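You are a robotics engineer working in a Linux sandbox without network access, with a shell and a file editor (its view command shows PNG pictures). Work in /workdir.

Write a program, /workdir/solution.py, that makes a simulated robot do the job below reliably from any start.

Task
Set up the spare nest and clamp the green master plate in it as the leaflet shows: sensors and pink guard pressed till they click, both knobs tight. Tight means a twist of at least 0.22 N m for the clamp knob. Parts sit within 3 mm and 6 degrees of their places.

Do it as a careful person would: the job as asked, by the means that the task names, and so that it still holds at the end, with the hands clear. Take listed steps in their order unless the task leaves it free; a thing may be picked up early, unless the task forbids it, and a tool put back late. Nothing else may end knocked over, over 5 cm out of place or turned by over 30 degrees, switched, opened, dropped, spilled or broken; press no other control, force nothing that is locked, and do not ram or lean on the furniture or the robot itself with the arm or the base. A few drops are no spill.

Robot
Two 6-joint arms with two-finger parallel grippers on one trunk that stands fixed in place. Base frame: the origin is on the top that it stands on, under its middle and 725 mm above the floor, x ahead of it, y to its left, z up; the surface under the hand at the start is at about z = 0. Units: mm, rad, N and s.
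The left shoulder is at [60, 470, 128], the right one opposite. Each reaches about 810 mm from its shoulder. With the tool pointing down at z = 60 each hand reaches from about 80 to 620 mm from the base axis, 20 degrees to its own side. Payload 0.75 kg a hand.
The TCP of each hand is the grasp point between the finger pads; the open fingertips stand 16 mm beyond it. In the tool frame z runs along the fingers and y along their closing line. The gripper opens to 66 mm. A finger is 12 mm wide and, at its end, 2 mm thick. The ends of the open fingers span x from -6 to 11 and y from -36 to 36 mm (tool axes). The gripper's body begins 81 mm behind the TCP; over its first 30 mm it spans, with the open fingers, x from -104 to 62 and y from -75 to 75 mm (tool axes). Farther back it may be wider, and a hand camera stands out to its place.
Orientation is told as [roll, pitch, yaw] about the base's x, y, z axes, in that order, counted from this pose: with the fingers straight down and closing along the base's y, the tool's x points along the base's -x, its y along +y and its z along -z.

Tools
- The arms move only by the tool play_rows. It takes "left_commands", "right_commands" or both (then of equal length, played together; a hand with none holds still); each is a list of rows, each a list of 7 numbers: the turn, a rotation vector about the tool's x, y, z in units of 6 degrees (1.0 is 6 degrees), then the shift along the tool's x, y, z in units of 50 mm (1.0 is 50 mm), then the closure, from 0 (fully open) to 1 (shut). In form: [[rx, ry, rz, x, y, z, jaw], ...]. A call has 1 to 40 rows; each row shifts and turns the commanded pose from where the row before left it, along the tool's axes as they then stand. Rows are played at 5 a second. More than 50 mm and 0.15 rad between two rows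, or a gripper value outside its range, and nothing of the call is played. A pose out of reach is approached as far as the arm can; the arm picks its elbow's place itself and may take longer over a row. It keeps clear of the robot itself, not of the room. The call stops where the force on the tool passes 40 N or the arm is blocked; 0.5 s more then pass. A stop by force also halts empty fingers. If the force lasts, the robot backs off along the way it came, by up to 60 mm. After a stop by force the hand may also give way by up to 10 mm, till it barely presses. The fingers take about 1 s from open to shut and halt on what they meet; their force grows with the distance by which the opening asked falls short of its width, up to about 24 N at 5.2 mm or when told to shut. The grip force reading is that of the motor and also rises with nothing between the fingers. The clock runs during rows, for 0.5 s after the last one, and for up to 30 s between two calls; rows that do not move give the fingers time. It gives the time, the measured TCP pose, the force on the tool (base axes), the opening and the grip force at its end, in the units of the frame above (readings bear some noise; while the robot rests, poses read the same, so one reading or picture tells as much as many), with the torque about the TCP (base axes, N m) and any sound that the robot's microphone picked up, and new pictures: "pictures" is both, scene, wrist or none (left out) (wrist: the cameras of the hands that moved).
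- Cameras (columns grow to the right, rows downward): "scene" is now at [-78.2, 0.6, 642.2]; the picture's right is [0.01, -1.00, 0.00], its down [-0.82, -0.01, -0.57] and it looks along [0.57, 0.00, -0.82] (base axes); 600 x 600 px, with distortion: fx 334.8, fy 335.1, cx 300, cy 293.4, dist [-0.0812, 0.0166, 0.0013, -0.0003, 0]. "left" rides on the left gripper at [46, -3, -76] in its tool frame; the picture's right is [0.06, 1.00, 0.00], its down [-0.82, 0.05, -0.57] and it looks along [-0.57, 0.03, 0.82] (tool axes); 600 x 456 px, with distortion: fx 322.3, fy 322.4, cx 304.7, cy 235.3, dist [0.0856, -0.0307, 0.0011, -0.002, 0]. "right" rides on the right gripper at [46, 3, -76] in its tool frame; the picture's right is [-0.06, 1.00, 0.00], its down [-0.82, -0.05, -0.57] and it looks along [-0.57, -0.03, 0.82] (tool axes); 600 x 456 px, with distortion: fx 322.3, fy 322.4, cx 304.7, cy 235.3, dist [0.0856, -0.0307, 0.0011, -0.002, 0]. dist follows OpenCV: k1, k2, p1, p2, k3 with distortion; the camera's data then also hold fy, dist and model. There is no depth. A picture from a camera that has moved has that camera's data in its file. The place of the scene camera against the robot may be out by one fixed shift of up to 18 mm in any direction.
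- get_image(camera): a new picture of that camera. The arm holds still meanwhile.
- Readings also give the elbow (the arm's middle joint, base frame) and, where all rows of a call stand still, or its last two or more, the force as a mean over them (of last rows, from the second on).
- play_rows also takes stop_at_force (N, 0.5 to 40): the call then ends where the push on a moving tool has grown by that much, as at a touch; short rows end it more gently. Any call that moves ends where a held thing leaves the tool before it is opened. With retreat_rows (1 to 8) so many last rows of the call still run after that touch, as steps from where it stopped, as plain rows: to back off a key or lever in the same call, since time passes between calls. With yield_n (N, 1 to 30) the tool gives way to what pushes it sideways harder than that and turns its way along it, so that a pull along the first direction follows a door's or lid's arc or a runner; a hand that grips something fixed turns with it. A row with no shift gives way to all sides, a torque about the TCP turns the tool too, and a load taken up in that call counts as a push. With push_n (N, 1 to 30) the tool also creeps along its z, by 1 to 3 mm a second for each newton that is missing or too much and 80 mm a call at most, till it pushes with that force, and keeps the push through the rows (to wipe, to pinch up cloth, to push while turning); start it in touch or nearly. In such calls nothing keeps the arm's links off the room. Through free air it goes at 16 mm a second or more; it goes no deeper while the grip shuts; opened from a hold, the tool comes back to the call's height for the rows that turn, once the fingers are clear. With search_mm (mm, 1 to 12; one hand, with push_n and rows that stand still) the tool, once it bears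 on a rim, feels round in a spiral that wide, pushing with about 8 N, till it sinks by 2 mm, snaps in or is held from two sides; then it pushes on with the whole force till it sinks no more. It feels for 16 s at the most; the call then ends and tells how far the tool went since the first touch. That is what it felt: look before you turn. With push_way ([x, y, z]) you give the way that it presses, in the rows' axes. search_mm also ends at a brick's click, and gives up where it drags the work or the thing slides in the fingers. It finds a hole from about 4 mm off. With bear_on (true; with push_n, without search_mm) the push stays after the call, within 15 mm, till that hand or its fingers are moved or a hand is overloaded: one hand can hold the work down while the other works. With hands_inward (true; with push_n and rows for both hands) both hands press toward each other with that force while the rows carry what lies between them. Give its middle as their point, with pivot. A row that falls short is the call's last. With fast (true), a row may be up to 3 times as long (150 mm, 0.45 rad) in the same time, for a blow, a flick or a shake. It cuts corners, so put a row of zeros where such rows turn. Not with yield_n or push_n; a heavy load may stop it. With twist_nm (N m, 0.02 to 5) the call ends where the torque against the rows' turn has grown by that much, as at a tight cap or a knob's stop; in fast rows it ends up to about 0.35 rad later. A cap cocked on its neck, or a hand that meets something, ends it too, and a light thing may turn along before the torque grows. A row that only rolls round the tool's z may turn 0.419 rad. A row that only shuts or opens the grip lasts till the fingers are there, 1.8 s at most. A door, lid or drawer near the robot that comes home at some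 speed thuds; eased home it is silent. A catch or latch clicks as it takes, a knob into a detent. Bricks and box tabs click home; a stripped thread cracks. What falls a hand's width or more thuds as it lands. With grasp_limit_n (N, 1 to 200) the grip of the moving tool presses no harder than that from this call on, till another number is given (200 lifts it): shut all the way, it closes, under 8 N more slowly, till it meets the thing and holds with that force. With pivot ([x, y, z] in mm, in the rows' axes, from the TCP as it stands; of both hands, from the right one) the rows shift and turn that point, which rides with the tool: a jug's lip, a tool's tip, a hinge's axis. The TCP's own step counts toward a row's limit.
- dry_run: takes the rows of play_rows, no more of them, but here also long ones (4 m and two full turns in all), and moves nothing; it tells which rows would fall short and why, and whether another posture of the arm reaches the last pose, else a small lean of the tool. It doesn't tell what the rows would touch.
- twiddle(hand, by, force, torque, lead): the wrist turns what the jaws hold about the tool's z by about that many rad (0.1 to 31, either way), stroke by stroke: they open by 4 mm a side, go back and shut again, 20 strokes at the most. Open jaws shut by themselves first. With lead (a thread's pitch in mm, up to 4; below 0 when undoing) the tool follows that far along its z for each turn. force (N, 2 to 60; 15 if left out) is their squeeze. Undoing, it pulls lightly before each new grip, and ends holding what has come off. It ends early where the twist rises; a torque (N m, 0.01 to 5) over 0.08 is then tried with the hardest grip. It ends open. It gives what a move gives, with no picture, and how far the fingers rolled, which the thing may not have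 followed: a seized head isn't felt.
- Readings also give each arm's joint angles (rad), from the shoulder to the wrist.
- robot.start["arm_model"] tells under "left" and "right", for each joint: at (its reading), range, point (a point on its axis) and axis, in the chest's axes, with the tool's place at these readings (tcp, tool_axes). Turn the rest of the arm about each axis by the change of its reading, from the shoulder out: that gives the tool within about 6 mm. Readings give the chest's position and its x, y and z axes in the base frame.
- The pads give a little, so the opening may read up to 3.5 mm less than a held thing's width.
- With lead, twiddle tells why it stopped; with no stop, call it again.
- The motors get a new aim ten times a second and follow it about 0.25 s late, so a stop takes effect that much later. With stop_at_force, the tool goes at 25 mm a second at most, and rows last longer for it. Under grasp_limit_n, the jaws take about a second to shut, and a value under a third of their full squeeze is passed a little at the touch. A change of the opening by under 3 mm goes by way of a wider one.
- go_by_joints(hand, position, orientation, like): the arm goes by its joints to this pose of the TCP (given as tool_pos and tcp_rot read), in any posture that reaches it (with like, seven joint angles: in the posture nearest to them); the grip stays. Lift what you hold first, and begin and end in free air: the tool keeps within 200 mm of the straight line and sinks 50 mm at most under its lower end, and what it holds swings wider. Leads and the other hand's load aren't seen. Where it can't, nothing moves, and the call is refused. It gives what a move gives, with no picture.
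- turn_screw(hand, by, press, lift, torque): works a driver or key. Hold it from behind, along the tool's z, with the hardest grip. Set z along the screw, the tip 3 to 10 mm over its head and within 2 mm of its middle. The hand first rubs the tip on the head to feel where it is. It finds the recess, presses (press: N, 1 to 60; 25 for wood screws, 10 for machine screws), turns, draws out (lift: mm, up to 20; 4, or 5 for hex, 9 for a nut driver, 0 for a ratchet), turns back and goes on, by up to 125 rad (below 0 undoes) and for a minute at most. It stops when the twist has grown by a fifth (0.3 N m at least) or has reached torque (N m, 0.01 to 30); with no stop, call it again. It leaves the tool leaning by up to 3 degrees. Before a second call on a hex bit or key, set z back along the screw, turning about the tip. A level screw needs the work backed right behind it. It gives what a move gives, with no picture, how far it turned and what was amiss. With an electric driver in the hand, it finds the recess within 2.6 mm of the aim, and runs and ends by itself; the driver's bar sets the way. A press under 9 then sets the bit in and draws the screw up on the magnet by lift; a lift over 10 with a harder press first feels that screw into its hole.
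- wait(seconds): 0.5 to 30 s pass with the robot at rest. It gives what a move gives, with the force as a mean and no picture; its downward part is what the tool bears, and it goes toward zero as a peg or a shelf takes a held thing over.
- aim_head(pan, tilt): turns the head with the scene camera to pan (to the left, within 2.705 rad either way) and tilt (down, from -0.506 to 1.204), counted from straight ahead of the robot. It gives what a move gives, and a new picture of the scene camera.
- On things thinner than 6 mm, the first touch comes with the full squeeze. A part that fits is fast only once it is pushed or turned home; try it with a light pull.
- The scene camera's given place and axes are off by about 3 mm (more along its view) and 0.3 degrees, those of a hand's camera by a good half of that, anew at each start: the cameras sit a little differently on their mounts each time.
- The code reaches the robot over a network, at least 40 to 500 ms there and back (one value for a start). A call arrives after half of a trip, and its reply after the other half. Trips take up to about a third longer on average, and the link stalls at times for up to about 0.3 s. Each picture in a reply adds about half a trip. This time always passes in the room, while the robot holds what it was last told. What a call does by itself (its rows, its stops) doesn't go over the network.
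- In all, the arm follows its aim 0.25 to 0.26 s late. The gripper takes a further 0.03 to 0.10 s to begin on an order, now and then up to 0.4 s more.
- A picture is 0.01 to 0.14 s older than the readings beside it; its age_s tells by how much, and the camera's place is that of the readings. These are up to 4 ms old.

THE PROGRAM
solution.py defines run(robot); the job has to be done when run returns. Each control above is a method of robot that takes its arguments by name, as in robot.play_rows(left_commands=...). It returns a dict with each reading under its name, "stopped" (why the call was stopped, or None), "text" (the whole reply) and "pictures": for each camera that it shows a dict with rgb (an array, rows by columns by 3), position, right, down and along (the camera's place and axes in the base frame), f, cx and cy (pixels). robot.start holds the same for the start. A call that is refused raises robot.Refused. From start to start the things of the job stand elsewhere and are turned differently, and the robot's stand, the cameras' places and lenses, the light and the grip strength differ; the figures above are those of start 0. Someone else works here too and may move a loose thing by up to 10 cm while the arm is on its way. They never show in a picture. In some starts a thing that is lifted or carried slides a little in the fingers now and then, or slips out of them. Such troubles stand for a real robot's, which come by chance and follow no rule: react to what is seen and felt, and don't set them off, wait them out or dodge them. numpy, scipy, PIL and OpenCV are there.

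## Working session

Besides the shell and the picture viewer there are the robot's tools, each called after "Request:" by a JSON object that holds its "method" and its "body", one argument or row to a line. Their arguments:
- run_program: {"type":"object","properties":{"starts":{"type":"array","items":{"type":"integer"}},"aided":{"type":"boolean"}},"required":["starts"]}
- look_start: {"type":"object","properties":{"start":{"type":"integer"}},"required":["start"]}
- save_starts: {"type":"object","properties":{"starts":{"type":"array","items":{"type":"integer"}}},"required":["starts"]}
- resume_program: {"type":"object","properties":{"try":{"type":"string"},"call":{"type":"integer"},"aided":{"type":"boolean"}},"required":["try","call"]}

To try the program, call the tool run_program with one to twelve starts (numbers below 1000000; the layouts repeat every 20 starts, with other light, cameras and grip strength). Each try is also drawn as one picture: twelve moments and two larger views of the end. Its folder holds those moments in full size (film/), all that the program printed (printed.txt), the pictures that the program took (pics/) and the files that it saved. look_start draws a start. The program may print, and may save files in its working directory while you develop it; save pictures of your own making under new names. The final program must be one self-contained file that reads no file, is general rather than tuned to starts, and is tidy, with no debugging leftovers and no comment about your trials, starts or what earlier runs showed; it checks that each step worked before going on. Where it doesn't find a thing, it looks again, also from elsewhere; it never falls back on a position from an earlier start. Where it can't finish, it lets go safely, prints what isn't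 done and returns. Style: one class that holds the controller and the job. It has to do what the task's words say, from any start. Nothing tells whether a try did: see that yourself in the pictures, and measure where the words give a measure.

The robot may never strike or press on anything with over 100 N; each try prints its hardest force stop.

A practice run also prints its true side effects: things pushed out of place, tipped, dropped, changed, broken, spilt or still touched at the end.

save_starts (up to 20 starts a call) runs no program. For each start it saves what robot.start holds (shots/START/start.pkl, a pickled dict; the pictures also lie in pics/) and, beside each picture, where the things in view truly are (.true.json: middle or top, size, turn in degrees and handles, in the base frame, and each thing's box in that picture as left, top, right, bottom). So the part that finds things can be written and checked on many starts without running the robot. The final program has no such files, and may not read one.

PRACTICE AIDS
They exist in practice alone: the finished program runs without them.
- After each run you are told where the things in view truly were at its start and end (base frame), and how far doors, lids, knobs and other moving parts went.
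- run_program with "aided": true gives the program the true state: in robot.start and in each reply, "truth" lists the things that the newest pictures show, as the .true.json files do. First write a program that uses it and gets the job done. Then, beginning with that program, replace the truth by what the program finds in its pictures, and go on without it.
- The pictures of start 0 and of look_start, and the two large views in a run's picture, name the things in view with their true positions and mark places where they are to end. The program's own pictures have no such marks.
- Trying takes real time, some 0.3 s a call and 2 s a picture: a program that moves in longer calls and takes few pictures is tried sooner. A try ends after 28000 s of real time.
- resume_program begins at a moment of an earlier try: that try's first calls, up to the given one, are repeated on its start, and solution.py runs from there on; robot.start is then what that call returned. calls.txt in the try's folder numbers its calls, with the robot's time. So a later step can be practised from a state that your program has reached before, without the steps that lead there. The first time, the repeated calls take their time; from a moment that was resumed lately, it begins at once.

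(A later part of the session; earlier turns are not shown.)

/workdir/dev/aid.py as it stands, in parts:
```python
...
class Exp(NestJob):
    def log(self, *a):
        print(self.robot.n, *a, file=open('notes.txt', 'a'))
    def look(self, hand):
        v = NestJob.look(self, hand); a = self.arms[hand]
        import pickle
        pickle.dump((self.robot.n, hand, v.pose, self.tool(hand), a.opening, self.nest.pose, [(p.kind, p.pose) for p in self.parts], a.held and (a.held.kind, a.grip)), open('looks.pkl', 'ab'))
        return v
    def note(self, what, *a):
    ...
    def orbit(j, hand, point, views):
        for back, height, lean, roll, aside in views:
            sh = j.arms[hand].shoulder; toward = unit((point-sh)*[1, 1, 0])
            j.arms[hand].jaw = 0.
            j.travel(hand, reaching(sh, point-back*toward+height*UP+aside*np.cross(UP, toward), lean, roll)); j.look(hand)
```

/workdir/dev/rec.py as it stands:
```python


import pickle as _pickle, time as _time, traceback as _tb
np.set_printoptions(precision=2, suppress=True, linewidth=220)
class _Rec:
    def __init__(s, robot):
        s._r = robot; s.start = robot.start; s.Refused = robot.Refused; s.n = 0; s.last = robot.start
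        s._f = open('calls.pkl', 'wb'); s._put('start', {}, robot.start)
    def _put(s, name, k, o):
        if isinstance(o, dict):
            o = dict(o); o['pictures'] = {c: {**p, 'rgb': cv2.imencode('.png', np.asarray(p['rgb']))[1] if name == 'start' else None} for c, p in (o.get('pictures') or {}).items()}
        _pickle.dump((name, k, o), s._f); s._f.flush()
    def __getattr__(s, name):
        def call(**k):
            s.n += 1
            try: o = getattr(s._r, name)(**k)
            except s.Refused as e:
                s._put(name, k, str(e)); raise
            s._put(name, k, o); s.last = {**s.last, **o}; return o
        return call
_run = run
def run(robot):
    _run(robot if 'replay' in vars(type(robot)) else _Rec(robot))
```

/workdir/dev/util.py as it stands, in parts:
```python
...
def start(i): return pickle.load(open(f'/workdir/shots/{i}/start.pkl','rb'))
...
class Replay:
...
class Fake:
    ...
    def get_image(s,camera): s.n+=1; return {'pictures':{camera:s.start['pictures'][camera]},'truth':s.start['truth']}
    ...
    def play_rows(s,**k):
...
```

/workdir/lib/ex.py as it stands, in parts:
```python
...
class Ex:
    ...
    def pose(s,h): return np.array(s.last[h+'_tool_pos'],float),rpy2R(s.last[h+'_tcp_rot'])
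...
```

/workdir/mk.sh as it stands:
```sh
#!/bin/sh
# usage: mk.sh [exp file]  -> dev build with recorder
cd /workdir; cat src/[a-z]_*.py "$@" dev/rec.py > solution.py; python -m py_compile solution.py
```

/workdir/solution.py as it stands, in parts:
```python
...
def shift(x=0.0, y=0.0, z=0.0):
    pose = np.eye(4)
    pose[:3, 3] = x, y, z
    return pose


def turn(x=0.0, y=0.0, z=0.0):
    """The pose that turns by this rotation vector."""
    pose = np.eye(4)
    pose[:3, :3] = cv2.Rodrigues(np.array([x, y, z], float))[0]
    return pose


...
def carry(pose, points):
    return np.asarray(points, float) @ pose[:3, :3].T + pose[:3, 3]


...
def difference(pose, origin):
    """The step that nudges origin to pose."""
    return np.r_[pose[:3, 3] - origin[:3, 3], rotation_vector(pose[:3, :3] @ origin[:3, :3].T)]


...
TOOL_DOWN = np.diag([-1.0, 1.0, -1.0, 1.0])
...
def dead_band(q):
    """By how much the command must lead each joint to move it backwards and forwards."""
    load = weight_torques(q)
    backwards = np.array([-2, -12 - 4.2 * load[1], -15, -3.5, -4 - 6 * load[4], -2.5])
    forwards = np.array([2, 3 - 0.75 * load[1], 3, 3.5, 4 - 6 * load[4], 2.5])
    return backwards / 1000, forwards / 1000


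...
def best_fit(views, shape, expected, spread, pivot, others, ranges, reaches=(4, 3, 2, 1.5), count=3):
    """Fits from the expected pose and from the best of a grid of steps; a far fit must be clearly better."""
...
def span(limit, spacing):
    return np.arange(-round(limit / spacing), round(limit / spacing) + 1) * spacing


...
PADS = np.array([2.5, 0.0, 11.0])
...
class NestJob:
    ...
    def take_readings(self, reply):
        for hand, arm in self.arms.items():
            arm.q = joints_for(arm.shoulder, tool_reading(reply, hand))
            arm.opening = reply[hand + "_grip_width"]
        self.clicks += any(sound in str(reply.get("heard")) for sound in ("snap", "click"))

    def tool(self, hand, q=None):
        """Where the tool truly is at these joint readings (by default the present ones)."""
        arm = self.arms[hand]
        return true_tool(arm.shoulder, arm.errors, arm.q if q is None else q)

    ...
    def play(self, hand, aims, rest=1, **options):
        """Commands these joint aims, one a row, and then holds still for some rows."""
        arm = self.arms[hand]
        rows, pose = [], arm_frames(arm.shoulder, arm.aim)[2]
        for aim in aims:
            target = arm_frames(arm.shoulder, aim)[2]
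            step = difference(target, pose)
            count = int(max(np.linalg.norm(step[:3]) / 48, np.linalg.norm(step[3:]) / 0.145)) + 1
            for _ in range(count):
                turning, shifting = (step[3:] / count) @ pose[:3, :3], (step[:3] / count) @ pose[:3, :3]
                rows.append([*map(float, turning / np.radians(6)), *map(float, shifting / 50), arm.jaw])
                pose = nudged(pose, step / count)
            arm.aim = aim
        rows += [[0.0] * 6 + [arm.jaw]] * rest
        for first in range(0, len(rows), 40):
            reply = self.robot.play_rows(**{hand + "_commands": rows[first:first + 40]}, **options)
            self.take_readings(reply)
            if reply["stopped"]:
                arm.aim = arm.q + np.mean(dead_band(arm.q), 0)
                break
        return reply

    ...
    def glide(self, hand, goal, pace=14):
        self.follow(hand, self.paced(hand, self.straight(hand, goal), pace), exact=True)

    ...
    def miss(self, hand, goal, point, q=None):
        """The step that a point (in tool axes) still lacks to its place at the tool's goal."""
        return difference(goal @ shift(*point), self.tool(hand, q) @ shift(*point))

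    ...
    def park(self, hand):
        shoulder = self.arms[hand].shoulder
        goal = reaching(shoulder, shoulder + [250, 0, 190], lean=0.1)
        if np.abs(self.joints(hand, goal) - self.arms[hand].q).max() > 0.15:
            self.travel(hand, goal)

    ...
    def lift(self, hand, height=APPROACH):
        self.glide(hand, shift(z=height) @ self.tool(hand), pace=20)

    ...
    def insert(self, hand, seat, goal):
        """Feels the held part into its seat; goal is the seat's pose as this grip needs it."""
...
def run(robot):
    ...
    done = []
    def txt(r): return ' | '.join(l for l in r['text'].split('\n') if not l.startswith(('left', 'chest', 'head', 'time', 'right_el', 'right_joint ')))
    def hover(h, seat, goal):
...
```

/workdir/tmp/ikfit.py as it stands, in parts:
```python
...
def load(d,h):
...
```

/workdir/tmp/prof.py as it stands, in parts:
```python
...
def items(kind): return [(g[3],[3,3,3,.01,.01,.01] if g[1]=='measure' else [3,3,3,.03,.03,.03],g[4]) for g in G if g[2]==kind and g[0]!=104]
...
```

View /workdir/tmp/leaflet.png

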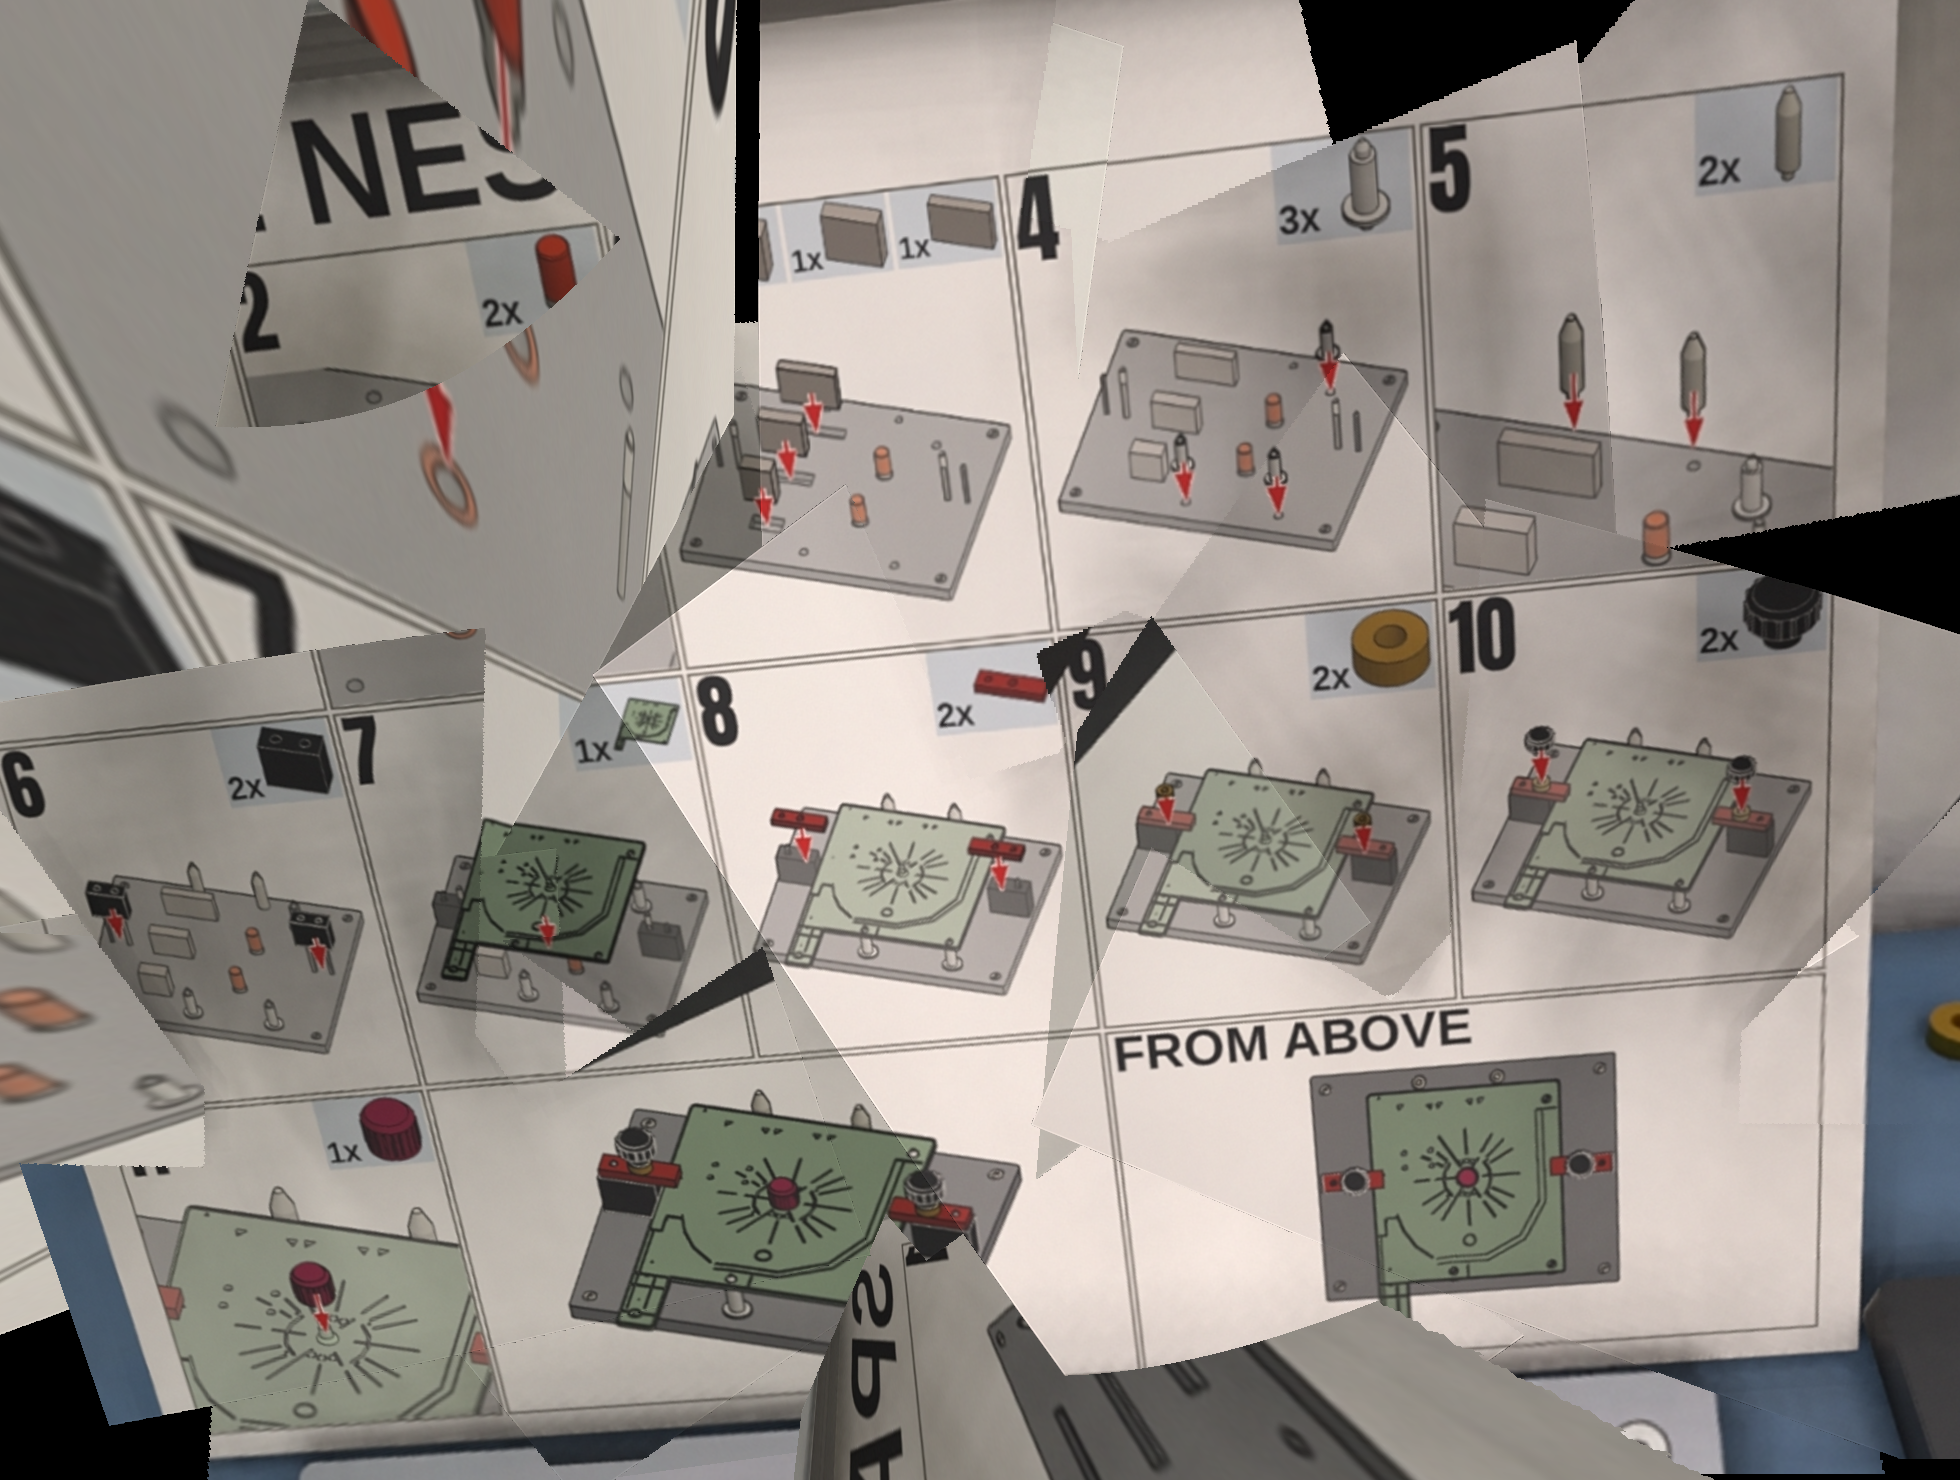

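```bash
cd /workdir; tail -32 runs/015_start80/notes.txt | cut -c1-600; echo; tail -22 runs/015_start0/notes.txt | cut -c1-600; tail -12 runs/015_start80/calls.txt | cut -c1-200; ls runs/015_start80
```

```text
155    stirred [-0.44 -0.56  9.29] [-0.06  0.47  0.11]
157 held collar share 0.88 n 44 step [ 0.01  0.02 -0.02] [-0.01  0.17  0.  ]
157 nest nest share 0.87 n 219 step [0.36 0.5  0.6 ] [ 0.06 -0.1   0.05]
160    TRIAL (2.2, 2.2) [ 1.81  2.12 23.58] [ 0.44 -0.26 -0.22]
161    stirred [ 3.55  3.88 16.77] [ 0.15 -0.57  0.05]
164 held collar share 0.92 n 46 step [-0.03 -0.02 -0.04] [-0.01  1.23  0.  ]
164 nest nest share 0.87 n 219 step [0.11 0.56 0.42] [ 0.09 -0.03  0.04]
168    above [ 0.8   0.69 24.55] [ 0.88 -0.94  0.2 ]
169    stirred [0.49 0.74 8.05] [-0.14  0.32  0.05]
170    pushed [0.02 0.36 1.84] [-0.72  0.98 -0.26]
173 measure collar share 0.92 n 54 step [-0.4   0.85  0.42] [ 0.01 -0.   -0.  ]
173 plan knob right 0.51 lean 0 w 34 [154.12  65.55   0.  ] [407.69 -72.5   78.  ] True
175 measure knob share 0.82 n 86 step [ 3.34 -1.73  0.2 ] [ 0.03 -0.01 -0.  ]
179 pre [-0.77  0.06 -1.17] [-0.51  0.31  0.14]
182 held knob share 0.69 n 58 step [-0.02  0.06 -0.25] [-0.   -0.69 -0.  ]
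184 held knob share 0.63 n 52 step [ 0.09 -0.05 -0.43] [-0.02 -0.25  0.  ]
184 nest nest share 0.74 n 109 step [0.13 0.79 0.68] [-0.    0.05  0.12]
188    above [ 0.19  0.75 16.38] [ 0.8  -0.84 -0.  ]
189    sunk [ 1.01  0.53 10.58] [ 0.47 -0.36 -0.12]
191    twiddled [ 0.52  0.48 67.3 ] [ -0.36  -0.4  -93.36]
191 right_tool_pos: [416.7, -82.4, 172.7] | right_tcp_rot: [-0.025, -0.09, -0.825] | right_contact_force: [-2.4, -3.7, -3.6] | right_torque: [0.28, -0.12, 0.05] | right_grip_width: 65.6 | right_grasp_force: 0.0 | stopped: the force on the tool changed by as much as was asked; the commanded pose is now the measured one | fingers rolled: 2.967 | strokes: 4
192 []
193    twiddled [ 0.02 -0.29 68.26] [ -0.43  -0.53 -93.36]
193 right_tool_pos: [416.2, -83.1, 173.7] | right_tcp_rot: [-0.026, -0.092, -0.825] | right_contact_force: [5.2, 6.5, 2.8] | right_mean force: [6.18, 7.04, 2.57] | right_torque: [-0.14, 0.25, 0.03] | right_grip_width: 0.0 | right_grasp_force: 8.0 | fingers rolled: 0.0 | strokes: 0 | stopped: the jaws are shut, and hold nothing
194 []
195    twiddled [ 0.02 -0.3  68.46] [ -0.43  -0.53 -93.35]
195 right_tool_pos: [416.2, -83.1, 173.9] | right_tcp_rot: [-0.026, -0.092, -0.825] | right_contact_force: [5.7, 6.4, 1.1] | right_mean force: [5.59, 6.09, 2.21] | right_torque: [-0.13, 0.19, 0.0] | right_grip_width: 0.0 | right_grasp_force: 7.6 | fingers rolled: 0.0 | strokes: 0 | stopped: the jaws are shut, and hold nothing
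196 []
197    twiddled [ 0.02 -0.3  68.66] [ -0.43  -0.53 -93.35]
197 right_tool_pos: [416.2, -83.1, 174.1] | right_tcp_rot: [-0.026, -0.092, -0.825] | right_contact_force: [4.9, 5.8, 1.2] | right_mean force: [4.87, 5.45, 1.44] | right_torque: [-0.08, 0.19, -0.03] | right_grip_width: 0.0 | right_grasp_force: 8.0 | fingers rolled: 0.0 | strokes: 0 | stopped: the jaws are shut, and hold nothing
198 []
201 measure knob share 0.69 n 72 step [-0.97 -2.67  0.93] [-0.03 -0.02 -0.  ]

80 measure collar share 0.95 n 56 step [ 0.1  -0.24  0.25] [ 0.01 -0.01 -0.  ]
80 plan knob right 0.51 lean 0 w 34 [170.67  51.12   0.  ] [423.33 -87.01  78.  ] True
82 measure knob share 0.76 n 81 step [3.33 0.57 0.77] [ 0.02 -0.01 -0.  ]
85 pre [-0.06 -0.13 -0.08] [-0.58  0.11  0.02]
88 held knob share 0.68 n 54 step [ 0.02 -0.09 -0.37] [-0.01 -1.41  0.01]
90 held knob share 0.66 n 52 step [ 0.   -0.05 -0.04] [ 0.  -0.1  0. ]
90 nest nest share 0.76 n 122 step [0.31 0.15 0.56] [0.   0.06 0.08]
94    above [ 0.62 -0.3  13.26] [ 0.15 -0.33  0.23]
95    sunk [ 0.31 -0.2  11.64] [-0.08 -0.08 -0.37]
97    twiddled [-0.07 -0.3   9.56] [  -3.02   -2.13 -120.16]
97 right_tool_pos: [417.4, -82.6, 112.1] | right_tcp_rot: [-0.009, -0.115, -1.278] | right_contact_force: [-8.4, -9.9, -5.3] | right_mean force: [-9.42, -11.42, -5.44] | right_torque: [0.28, -0.11, 0.07] | right_grip_width: 49.7 | right_grasp_force: 0.1 | fingers rolled: 3.002 | strokes: 3
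98 []
99    twiddled [ 0.34  0.69 67.06] [  -3.     -2.65 -172.77]
99 right_tool_pos: [417.8, -81.2, 169.5] | right_tcp_rot: [0.082, -0.063, -2.218] | right_contact_force: [-11.0, -12.7, -8.0] | right_torque: [0.26, -0.14, 0.04] | right_grip_width: 65.7 | right_grasp_force: 0.2 | stopped: the force on the tool changed by as much as was asked; the commanded pose is now the measured one | fingers rolled: 1.082 | strokes: 2
100 []
101    twiddled [ 0.51  0.59 71.27] [  -2.81   -2.42 -173.12]
101 right_tool_pos: [417.9, -81.3, 173.7] | right_tcp_rot: [0.082, -0.059, -2.225] | right_contact_force: [-4.1, -4.8, -2.8] | right_mean force: [-4.99, -5.29, -2.21] | right_torque: [0.03, 0.13, -0.01] | right_grip_width: 0.0 | right_grasp_force: 2.4 | fingers rolled: 0.0 | strokes: 0 | stopped: the jaws are shut, and hold nothing
102 []
103    twiddled [ 0.71  0.58 71.27] [  -2.8    -2.42 -173.11]
103 right_tool_pos: [418.1, -81.3, 173.7] | right_tcp_rot: [0.082, -0.059, -2.225] | right_contact_force: [-3.1, -4.0, -1.6] | right_mean force: [-3.79, -4.49, -1.66] | right_torque: [0.03, 0.08, -0.01] | right_grip_width: 0.0 | right_grasp_force: 2.0 | fingers rolled: 0.0 | strokes: 0 | stopped: the jaws are shut, and hold nothing
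104 []
107 measure knob share 0.43 n 43 step [-1.54 -3.37  0.09] [ 0.01 -0.01 -0.  ]
192 457.0 s get_image
193 461.1 s twiddle
194 461.3 s get_image
195 463.6 s twiddle
196 463.8 s get_image
197 466.1 s twiddle
198 466.2 s get_image
199 467.6 s play_rows
200 469.7 s play_rows
201 469.9 s get_image
202 474.2 s play_rows
203 474.4 s get_image
calls.pkl
calls.txt
dbg_016_measure.jpg
dbg_022_held.jpg
dbg_024_held.jpg
dbg_024_nest.jpg
dbg_031_held.jpg
dbg_031_nest.jpg
dbg_037_held.jpg
dbg_037_nest.jpg
dbg_043_held.jpg
dbg_043_nest.jpg
dbg_050_held.jpg
dbg_050_nest.jpg
dbg_057_held.jpg
dbg_057_nest.jpg
dbg_068_measure.jpg
dbg_070_measure.jpg
dbg_077_held.jpg
dbg_079_held.jpg
dbg_079_nest.jpg
dbg_085_held.jpg
dbg_085_nest.jpg
dbg_092_held.jpg
dbg_092_nest.jpg
dbg_098_held.jpg
dbg_098_nest.jpg
dbg_105_held.jpg
dbg_105_nest.jpg
dbg_113_held.jpg
dbg_113_nest.jpg
dbg_122_measure.jpg
dbg_124_measure.jpg
dbg_131_held.jpg
dbg_133_held.jpg
dbg_133_nest.jpg
dbg_140_held.jpg
dbg_140_nest.jpg
dbg_145_held.jpg
dbg_145_nest.jpg
dbg_150_held.jpg
dbg_150_nest.jpg
dbg_157_held.jpg
dbg_157_nest.jpg
dbg_164_held.jpg
dbg_164_nest.jpg
dbg_173_measure.jpg
dbg_175_measure.jpg
dbg_182_held.jpg
dbg_184_held.jpg
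dbg_184_nest.jpg
dbg_201_measure.jpg
film
film.png
looks.pkl
notes.txt
pics
printed.txt
solution.py
```

```bash
cd /workdir; cat > dev/state.py <<'E'
"""python dev/state.py RUN N -> tmp/state.py : job state just before call N+1"""
import sys,base64,zlib,pickle,os
sys.path.insert(0,'/workdir/dev'); import util
d,n='/workdir/runs/'+sys.argv[1],int(sys.argv[2])
os.makedirs('/tmp/st/start'+d.split('start')[-1],exist_ok=True); os.chdir('/tmp/st/start'+d.split('start')[-1])
g={}; exec(compile(open(d+'/solution.py').read(),'sol','exec'),g)
try: g['run'](util.Replay(d,n))
except util.Done:
    tb=sys.exc_info()[2]; j=None
    while tb:
        for v in tb.tb_frame.f_locals.values():
            if isinstance(v,g['NestJob']): j=v
        tb=tb.tb_next
S={k:v for k,v in vars(j).items() if k!='robot' and k not in sys.argv[3:]}
open('/workdir/tmp/state.py','w').write('import pickle as _p, zlib as _z, base64 as _b\nSTATE=_p.loads(_z.decompress(_b.b64decode(%r)))\n'%base64.b64encode(zlib.compress(pickle.dumps(S))))
print(list(S), os.path.getsize('/workdir/tmp/state.py'))
E
python dev/state.py 015_start0 95; sed -n 90,98p runs/015_start0/calls.txt
python - <<'E'
import pickle
s=pickle.load(open('/workdir/shots/0/start.pkl','rb')); print(s['arm_model']['right']['range'])
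E
cat > exp/k1.py <<'E'

def txt(r): return ' | '.join(l for l in r['text'].split('\n') if not l.startswith(('left', 'chest', 'head', 'right_el', 'right_tool', 'right_tcp', 'right_joint ')))
def roll(j, h, to, pace=0.41, pre=(), post=(), **o):
    a = j.arms[h]; n = int(abs(to-a.aim[5])/pace)+1
    rows = [[0.]*6+[x] for x in pre]+[[0, 0, float((to-a.aim[5])/n/np.radians(6)), 0, 0, 0, a.jaw]]*n+[[0.]*6+[x] for x in post]
    r = j.robot.play_rows(**{h+'_commands': rows}, **o); j.take_readings(r); a.aim = np.r_[a.aim[:5], to]
    if r['stopped']: a.aim = a.q+np.mean(dead_band(a.q), 0)
    return r
def run(robot):
    j = Exp.__new__(Exp); vars(j).update(STATE); j.robot = robot; h = 'right'; a = j.arms[h]
    seat = j.steps[8][0].pose; knob = a.held
    def where(tag, r):
        t = j.tool(h); j.log(tag, t[:3, 3]-seat[:3, 3], 'tilt', np.degrees(t[:2, 2]), 'q6 %.2f' % a.q[5], 'lead', 1e3*(a.aim-a.q), txt(r))
    def see():
        v = j.look(h)
        f = best_fit([v], knob.shape, knob.pose, [1.5, 1.5, 3, .03, .03, .001], carry(knob.pose, [0, 0, 15]), (), (span(2, 1), span(2, 1), span(4, .5), 0, 0, 0))
        j.note('measure', v, knob, f); j.log('   knob at', f.pose[:3, 3]-seat[:3, 3], np.degrees(f.pose[:2, 2])); return f.pose[2, 3]-seat[2, 3]
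    r = roll(j, h, 2.8, 0.2); where('first', r)
    knob.pose = shift(z=10)@seat; a.held = None
    for s in range(13):
        a.aim = a.q+np.mean(dead_band(a.q), 0)*0+np.clip(a.aim-a.q, *dead_band(a.q))*0+(a.aim-a.q) if s else a.aim
        a.jaw = 1-48/66
        r = roll(j, h, -2.8, pre=[a.jaw]*2); where('back', r)
        z = see(); knob.pose = shift(z=z)@seat
        goal = shift(z=z+19+9-0.5)@seat@TOOL_DOWN; goal = goal@turn(z=-difference(goal, j.tool(h))[5]*-1)
        if s == 0 or abs(j.miss(h, goal, PADS*[0, 0, 1])[2]) > 2: j.glide(h, goal); where('glide', r)
        a.jaw = 1.
        r = roll(j, h, 2.8, pre=[1.]*2, twist_nm=0.3); where('turn', r)
        if r['stopped']: break
    a.jaw = 1-48/66; r = j.play(h, [], rest=2); see(); j.lift(h); j.look(h); j.park(h); robot.get_image(camera='scene')
E
./mk.sh dev/aid.py tmp/state.py exp/k1.py
```

```text
90 203.2 s get_image
91 206.0 s play_rows
92 207.8 s play_rows
93 209.2 s play_rows
94 210.6 s play_rows
95 212.7 s play_rows
96 213.0 s get_image
97 230.5 s twiddle
98 230.7 s get_image
[[-3.05433, 3.05433], [-1.81514, 1.22173], [0.0, 0.0], [0.03491, 3.10669], [-3.05433, 3.05433], [-1.8326, 2.19911], [-3.05433, 3.05433]]Traceback (most recent call last):
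  File "/workdir/dev/state.py", line 7, in <module>
    try: g['run'](util.Replay(d,n))
         ~~~~~~~~^^^^^^^^^^^^^^^^^^
  File "sol", line 1288, in run
  File "sol", line 1254, in run
  File "sol", line 1238, in tried
  File "sol", line 1166, in look
  File "sol", line 704, in look
  File "/workdir/dev/util.py", line 50, in call
    if s.n>=len(s.L) or s.n>s.upto: raise Done()
                                    ^^^^^^^^^^^^
util.Done

During handling of the above exception, another exception occurred:

Traceback (most recent call last):
  File "/workdir/dev/state.py", line 11, in <module>
    for v in tb.tb_frame.f_locals.values():
             ~~~~~~~~~~~~~~~~~~~~~~~~~~~^^
RuntimeError: dictionary changed size during iteration
cat: tmp/state.py: No such file or directory
```

```bash
cd /workdir; sed -i 's/in tb.tb_frame.f_locals.values()/in list(tb.tb_frame.f_locals.values())/' dev/state.py; python dev/state.py 015_start0 95; sed -i '/a.aim = a.q+np.mean(dead_band(a.q), 0)\*0/d' exp/k1.py; ./mk.sh dev/aid.py tmp/state.py exp/k1.py
```

```text
['clicks', 'arms', 'nest', 'scene_pose', 'furniture', 'parts', 'steps'] 175343
```

Request:
{"method": "resume_program", "body": {
  "try": "015_start0",
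  "call": 95,
  "aided": true
}}

```text
start 0: the program ran to its end; ended at 280 s after 27 calls; force stops 0; side effects: none; picture: runs/016_start0/film.png
truly, at the start (base frame, mm): nest pin middle [276.0, -388.0, 29.0], turned 64.0 degrees; nest pin middle [235.0, -103.0, 29.0], turned 138.0 degrees; nest pin middle [329.0, -303.0, 29.0], turned 164.0 degrees; guide post middle [533.0, -311.0, 41.0], turned -90.0 degrees; guide post middle [533.0, -369.0, 41.0], turned -90.0 degrees; long rest block middle [322.0, -223.0, 25.0], turned 94.0 degrees; medium rest block middle [286.0, -473.0, 25.0], turned 49.0 degrees; short rest block middle [619.0, -430.0, 25.0], turned -171.0 degrees; clamp pillar middle [183.0, -129.0, 22.0], turned 99.0 degrees; clamp finger middle [92.0, -129.0, 5.0], turned -132.0 degrees; brass collar middle [505.0, -500.0, 5.0], turned -103.0 degrees; clamp pillar middle [191.0, 154.0, 22.0], turned 174.0 degrees; clamp finger middle [119.0, -275.0, 5.0], turned 72.0 degrees; brass collar middle [667.0, -221.0, 5.0], turned 161.0 degrees; green master plate middle [366.0, 380.0, 48.0], turned -90.0 degrees; orange sensor middle [326.0, -403.0, 23.0], turned -132.0 degrees
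truly, at the end (base frame, mm): nest pin middle [276.0, -388.0, 29.0], turned 64.0 degrees; nest pin middle [235.0, -103.0, 29.0], turned 138.0 degrees; nest pin middle [329.0, -303.0, 29.0], turned 164.0 degrees; guide post middle [533.0, -311.0, 41.0], turned -90.0 degrees; guide post middle [533.0, -369.0, 41.0], turned -90.0 degrees; long rest block middle [322.0, -223.0, 25.0], turned 94.0 degrees; medium rest block middle [286.0, -473.0, 25.0], turned 49.0 degrees; short rest block middle [619.0, -430.0, 25.0], turned -171.0 degrees; clamp pillar middle [410.0, -94.0, 38.0], turned 91.0 degrees; clamp finger middle [411.0, -83.0, 64.0], turned -90.0 degrees; brass collar middle [410.0, -82.0, 74.0], turned -46.0 degrees; clamp pillar middle [191.0, 154.0, 22.0], turned 174.0 degrees; clamp finger middle [119.0, -275.0, 5.0], turned 72.0 degrees; brass collar middle [667.0, -221.0, 5.0], turned 161.0 degrees; green master plate middle [366.0, 380.0, 48.0], turned -90.0 degrees; orange sensor middle [326.0, -403.0, 23.0], turned -132.0 degrees
```

```bash
cd /workdir; cut -c1-420 runs/016_start0/notes.txt | sed 's/right_//g'; cat runs/016_start0/printed.txt
```

```text
1 first [ 0.89  0.94 36.96] tilt [-0.93 -0.48] q6 2.79 lead [ 3.79  7.69  2.04 -1.25 -5.   11.05] time_s: 212.7 | contact_force: [-5.6, -8.8, 6.4] | torque: [0.11, 0.38, 0.01] | grip_width: 32.2 | grasp_force: 23.8 | right joints allow a turn about the tool's z of: [0.175, -5.76]
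2 back [-0.58  2.01 26.37] tilt [-1.52 -1.18] q6 -2.79 lead [  0.19  -9.03  -3.61  -0.73   1.39 -11.46] time_s: 216.9 | contact_force: [1.8, 2.0, 3.0] | torque: [-0.09, 0.19, 0.0] | grip_width: 48.4 | grasp_force: 0.2 | right joints allow a turn about the tool's z of: [5.76, -0.175]
3 measure knob share 0.77 n 82 step [ 0.38  0.1  -1.11] [ 0.01 -0.18  0.  ]
3    knob at [0.43 0.1  8.89] [-0.18 -0.01]
4 glide [ 0.04 -0.15 40.46] tilt [0.37 0.32] q6 -2.79 lead [ -2.   -42.09   0.3   -2.47  -1.93  -1.89] time_s: 216.9 | contact_force: [1.8, 2.0, 3.0] | torque: [-0.09, 0.19, 0.0] | grip_width: 48.4 | grasp_force: 0.2 | right joints allow a turn about the tool's z of: [5.76, -0.175]
5 turn [ 0.03  0.14 39.83] tilt [0.55 0.32] q6 2.78 lead [ -3.23 -41.19  -3.41  -0.18   3.01  18.08] time_s: 223.4 | contact_force: [8.9, 11.1, 0.4] | torque: [-0.3, 0.16, 0.03] | grip_width: 32.4 | grasp_force: 24.6 | right joints allow a turn about the tool's z of: [0.175, -5.76]
6 back [ 0.11 -1.84 41.22] tilt [0.35 0.18] q6 -2.80 lead [ -0.25 -38.13  -4.12  -1.12  -3.39  -2.88] time_s: 227.9 | contact_force: [-1.9, -1.5, -5.9] | torque: [0.09, -0.08, -0.05] | grip_width: 48.4 | grasp_force: 0.1 | right joints allow a turn about the tool's z of: [5.76, -0.175]
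7 measure knob share 0.80 n 85 step [ 0.27  0.15 -1.34] [-0.09 -0.33  0.  ]
7    knob at [0.35 0.12 7.55] [-0.33  0.09]
8 glide [ 1.01  1.84 36.82] tilt [0.14 0.39] q6 -2.79 lead [ 2.   -6.94 -3.91  0.72 -3.89 -1.41] time_s: 227.9 | contact_force: [-1.9, -1.5, -5.9] | torque: [0.09, -0.08, -0.05] | grip_width: 48.4 | grasp_force: 0.1 | right joints allow a turn about the tool's z of: [5.76, -0.175]
9 turn [ 0.72  1.85 35.42] tilt [0.03 0.31] q6 2.79 lead [ 1.77 -8.71 -5.44  0.2  -3.09 10.55] time_s: 234.5 | contact_force: [-4.3, -9.0, 0.3] | torque: [-0.03, 0.58, -0.05] | grip_width: 32.6 | grasp_force: 24.2 | right joints allow a turn about the tool's z of: [0.175, -5.76]
10 back [ 0.94  3.04 34.43] tilt [0.19 0.41] q6 -2.79 lead [  0.26 -10.69  -5.27   1.04   1.97 -10.57] time_s: 238.7 | contact_force: [-3.2, -3.6, -0.1] | torque: [-0.12, -0.03, -0.03] | grip_width: 47.4 | grasp_force: 0.0 | right joints allow a turn about the tool's z of: [5.76, -0.175]
11 measure knob share 0.64 n 69 step [0.54 0.29 0.13] [0.46 0.77 0.  ]
11    knob at [0.34 0.41 7.68] [ 0.77 -0.46]
12 turn [ 1.07  2.18 32.98] tilt [-0.15  0.41] q6 2.78 lead [  3.17 -12.24  -7.33  -3.35   1.55  17.57] time_s: 243.7 | contact_force: [1.3, 0.1, 0.5] | torque: [-0.16, 0.31, 0.0] | grip_width: 32.4 | grasp_force: 24.2 | right joints allow a turn about the tool's z of: [0.175, -5.76]
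13 back [ 1.07  3.15 33.07] tilt [-0.02  0.43] q6 -2.79 lead [  1.38 -13.91  -4.07  -1.88   1.8  -11.25] time_s: 247.8 | contact_force: [2.1, 2.9, 1.8] | torque: [-0.09, 0.01, 0.01] | grip_width: 47.5 | grasp_force: 0.0 | right joints allow a turn about the tool's z of: [5.76, -0.175]
14 measure knob share 0.65 n 69 step [ 1.04  0.   -0.48] [-1.22 -0.33  0.  ]
14    knob at [ 1.13 -0.32  7.2 ] [-0.33  1.22]
15 turn [ 0.96  2.47 31.43] tilt [-0.11  0.25] q6 2.79 lead [  1.72 -14.72  -8.1   -0.86   3.31  13.91] time_s: 252.6 | contact_force: [2.3, 0.9, 0.5] | torque: [0.04, 0.58, 0.0] | grip_width: 32.3 | grasp_force: 23.9 | right joints allow a turn about the tool's z of: [0.175, -5.76]
16 back [ 0.86  3.16 31.73] tilt [-0.16  0.23] q6 -2.79 lead [  0.89 -17.7   -1.77  -1.33  -1.02  -9.54] time_s: 256.7 | contact_force: [-4.3, -5.2, -1.3] | torque: [0.06, -0.15, 0.02] | grip_width: 48.6 | grasp_force: 0.1 | right joints allow a turn about the tool's z of: [5.76, -0.175]
17 measure knob share 0.64 n 68 step [ 0.75  0.71 -1.47] [ 0.62  0.74 -0.  ]
17    knob at [0.56 0.87 5.74] [ 0.74 -0.62]
18 turn [ 0.86  1.89 30.62] tilt [-0.26  0.15] q6 2.78 lead [  2.58 -15.57  -9.26  -1.57   2.16  17.82] time_s: 261.7 | contact_force: [-5.9, -7.6, -0.8] | torque: [0.01, 0.47, 0.0] | grip_width: 32.5 | grasp_force: 24.2 | right joints allow a turn about the tool's z of: [0.175, -5.76]
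19 back [ 0.98  3.75 33.01] tilt [-0.07  0.54] q6 -2.79 lead [  1.2  -15.05  -2.26  -3.74   1.89 -10.31] time_s: 265.8 | contact_force: [6.1, 7.2, 3.5] | torque: [-0.19, 0.23, -0.05] | grip_width: 48.6 | grasp_force: 0.1 | right joints allow a turn about the tool's z of: [5.76, -0.175]
20 measure knob share 0.63 n 67 step [ 0.47  0.27 -0.01] [-0.86 -0.11 -0.  ]
20    knob at [0.5  0.04 5.73] [-0.11  0.86]
21 turn [ 0.88  2.97 30.55] tilt [-0.01  0.37] q6 2.74 lead [  0.   -27.76  -6.     0.     0.12   0.  ] time_s: 270.9 | contact_force: [6.1, 8.6, 5.5] | torque: [-0.25, 0.14, -0.49] | grip_width: 32.4 | grasp_force: 24.4 | right joints allow a turn about the tool's z of: [0.349, -5.76] | stopped in row 16 (right hand): the torque grew by the amount asked; the commanded pose is now the measured
23 measure knob share 0.66 n 71 step [-0.32  0.96 -1.32] [-0.48  1.08 -0.  ]
23    knob at [-0.6   0.83  4.42] [1.08 0.48]
```

```bash
cd /workdir; ls runs/016_start0 runs/016_start0/pics runs/016_start0/film; python - <<'E'
import cv2,glob,numpy as np
ims=[cv2.imread(f) for f in sorted(glob.glob('/workdir/runs/016_start0/dbg_*.jpg'))]
ims+= [ims[0]*0]*((-len(ims))%4)
cv2.imwrite('/workdir/tmp/a.png',np.vstack([np.hstack(ims[i:i+4]) for i in range(0,len(ims),4)]))
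E
```

```text
runs/016_start0:
calls.pkl
calls.txt
dbg_003_measure.jpg
dbg_007_measure.jpg
dbg_011_measure.jpg
dbg_014_measure.jpg
dbg_017_measure.jpg
dbg_020_measure.jpg
dbg_023_measure.jpg
film
film.png
looks.pkl
notes.txt
pics
printed.txt
solution.py

runs/016_start0/film:
00_0s.png
01_23s.png
02_44s.png
03_64s.png
04_85s.png
05_107s.png
06_119s.png
07_145s.png
08_175s.png
09_213s.png
10_257s.png
11_280s.png

runs/016_start0/pics:
125_right.json
125_right.png
130_right.json
130_right.png
134_right.json
134_right.png
138_right.json
138_right.png
142_right.json
142_right.png
145_right.json
145_right.png
149_right.json
149_right.png
151_right.json
151_right.png
153_scene.json
153_scene.png
```

View /workdir/runs/016_start0/film.png

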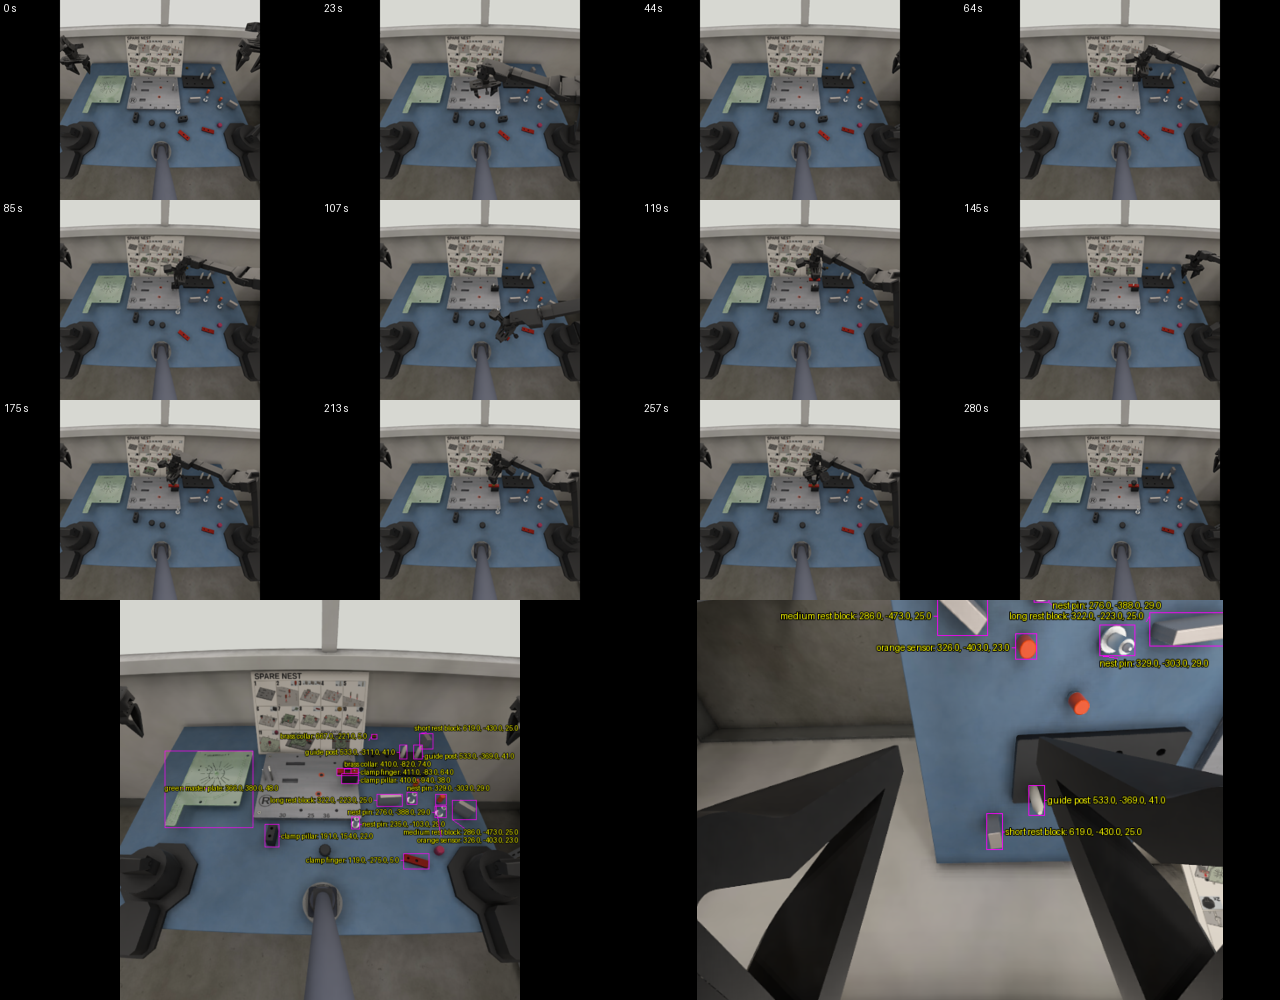

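View /workdir/tmp/a.png

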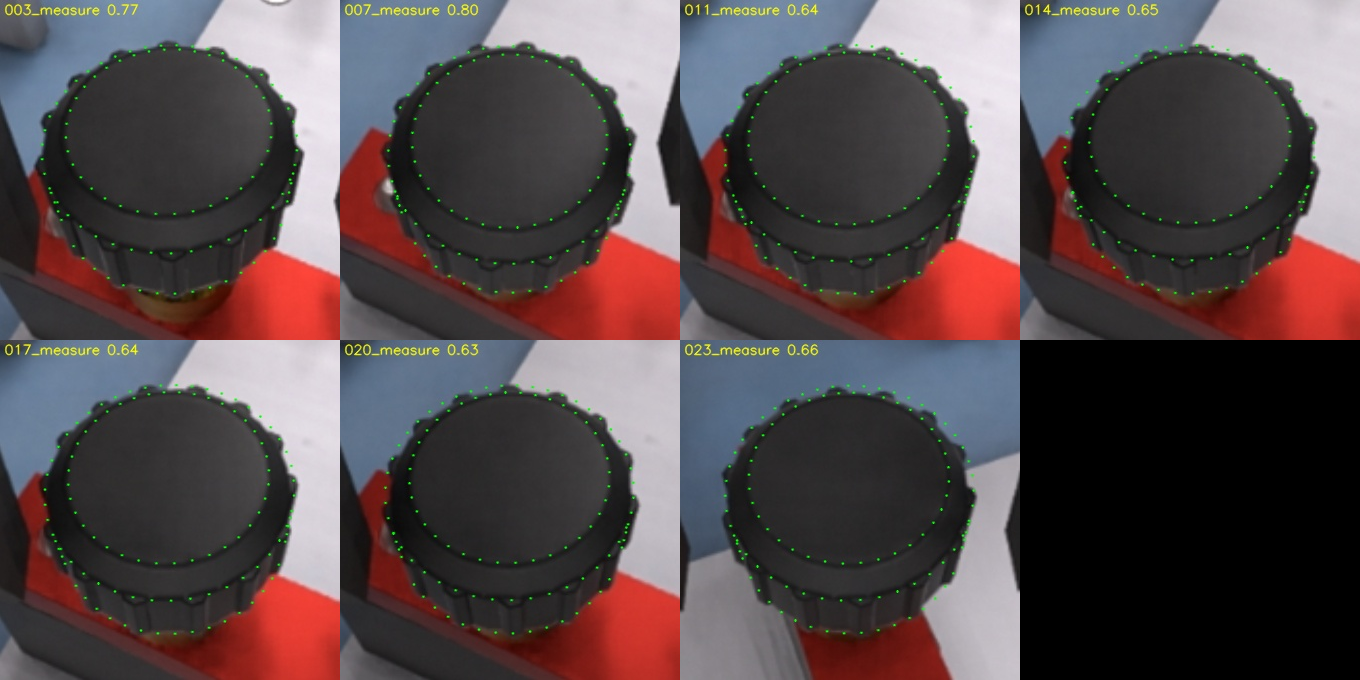

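```bash
cd /workdir; python - <<'E'
s=open('exp/k1.py').read()
s=s[:s.index("    r = roll(j, h, 2.8, 0.2)")]+'''    r = roll(j, h, -2.8); where('undo', r)
    r = roll(j, h, 2.8, twist_nm=0.3); where('first', r)
    knob.pose = shift(z=10)@seat; a.held = None
    j.play(h, [a.q+dead_band(a.q)[1]*[0, 1, 1, 0, 0, 0]], rest=2); where('relieved', r)
    for s in range(13):
        a.jaw = 1-48/66
        r = roll(j, h, -2.8, pre=[a.jaw]); where('back', r)
        a.jaw = 1.
        r = roll(j, h, 2.8, pre=[1.], twist_nm=0.3); where('turn', r)
        if r['stopped']: break
    def side():
        a.jaw = 0.; j.play(h, [], rest=1); j.lift(h)
        j.orbit(h, seat[:3, 3], [(75, 25, 1.0, 0, 0)])
    for tw, pace in ((0.3, 0.1), (0.3, 0.41), (0.6, 0.1), (1.5, 0.2)):
        a.jaw = 1-48/66
        r = roll(j, h, 0, pre=[a.jaw]); where('back', r); knob.pose = shift(z=4)@seat; see()
        a.jaw = 1.
        r = roll(j, h, 2.0, pace, pre=[1.], twist_nm=tw); where('again %s' % tw, r)
    side(); j.orbit(h, seat[:3, 3], [(60, 70, 0.5, 0, 0)]); see(); j.park(h); robot.get_image(camera='scene')
'''
open('exp/k2.py','w').write(s)
E
./mk.sh dev/aid.py tmp/state.py exp/k2.py
```

```text
(no output)
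```

Request:
{"method": "resume_program", "body": {
  "try": "015_start0",
  "call": 95,
  "aided": true
}}

```text
start 0: the program ran to its end; ended at 305 s after 36 calls; force stops 0; side effects: none; picture: runs/017_start0/film.png
truly, at the start (base frame, mm): nest pin middle [276.0, -388.0, 29.0], turned 64.0 degrees; nest pin middle [235.0, -103.0, 29.0], turned 138.0 degrees; nest pin middle [329.0, -303.0, 29.0], turned 164.0 degrees; guide post middle [533.0, -311.0, 41.0], turned -90.0 degrees; guide post middle [533.0, -369.0, 41.0], turned -90.0 degrees; long rest block middle [322.0, -223.0, 25.0], turned 94.0 degrees; medium rest block middle [286.0, -473.0, 25.0], turned 49.0 degrees; short rest block middle [619.0, -430.0, 25.0], turned -171.0 degrees; clamp pillar middle [183.0, -129.0, 22.0], turned 99.0 degrees; clamp finger middle [92.0, -129.0, 5.0], turned -132.0 degrees; brass collar middle [505.0, -500.0, 5.0], turned -103.0 degrees; clamp pillar middle [191.0, 154.0, 22.0], turned 174.0 degrees; clamp finger middle [119.0, -275.0, 5.0], turned 72.0 degrees; brass collar middle [667.0, -221.0, 5.0], turned 161.0 degrees; green master plate middle [366.0, 380.0, 48.0], turned -90.0 degrees; orange sensor middle [326.0, -403.0, 23.0], turned -132.0 degrees
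truly, at the end (base frame, mm): nest pin middle [276.0, -388.0, 29.0], turned 64.0 degrees; nest pin middle [235.0, -103.0, 29.0], turned 138.0 degrees; nest pin middle [329.0, -303.0, 29.0], turned 164.0 degrees; guide post middle [533.0, -311.0, 41.0], turned -90.0 degrees; guide post middle [533.0, -369.0, 41.0], turned -90.0 degrees; long rest block middle [322.0, -223.0, 25.0], turned 94.0 degrees; medium rest block middle [286.0, -473.0, 25.0], turned 49.0 degrees; short rest block middle [619.0, -430.0, 25.0], turned -171.0 degrees; clamp pillar middle [410.0, -94.0, 38.0], turned 91.0 degrees; clamp finger middle [411.0, -83.0, 64.0], turned -90.0 degrees; brass collar middle [410.0, -82.0, 74.0], turned -46.0 degrees; clamp pillar middle [191.0, 154.0, 22.0], turned 174.0 degrees; clamp finger middle [119.0, -275.0, 5.0], turned 72.0 degrees; brass collar middle [667.0, -221.0, 5.0], turned 161.0 degrees; green master plate middle [366.0, 380.0, 48.0], turned -90.0 degrees; orange sensor middle [326.0, -403.0, 23.0], turned -132.0 degrees
```

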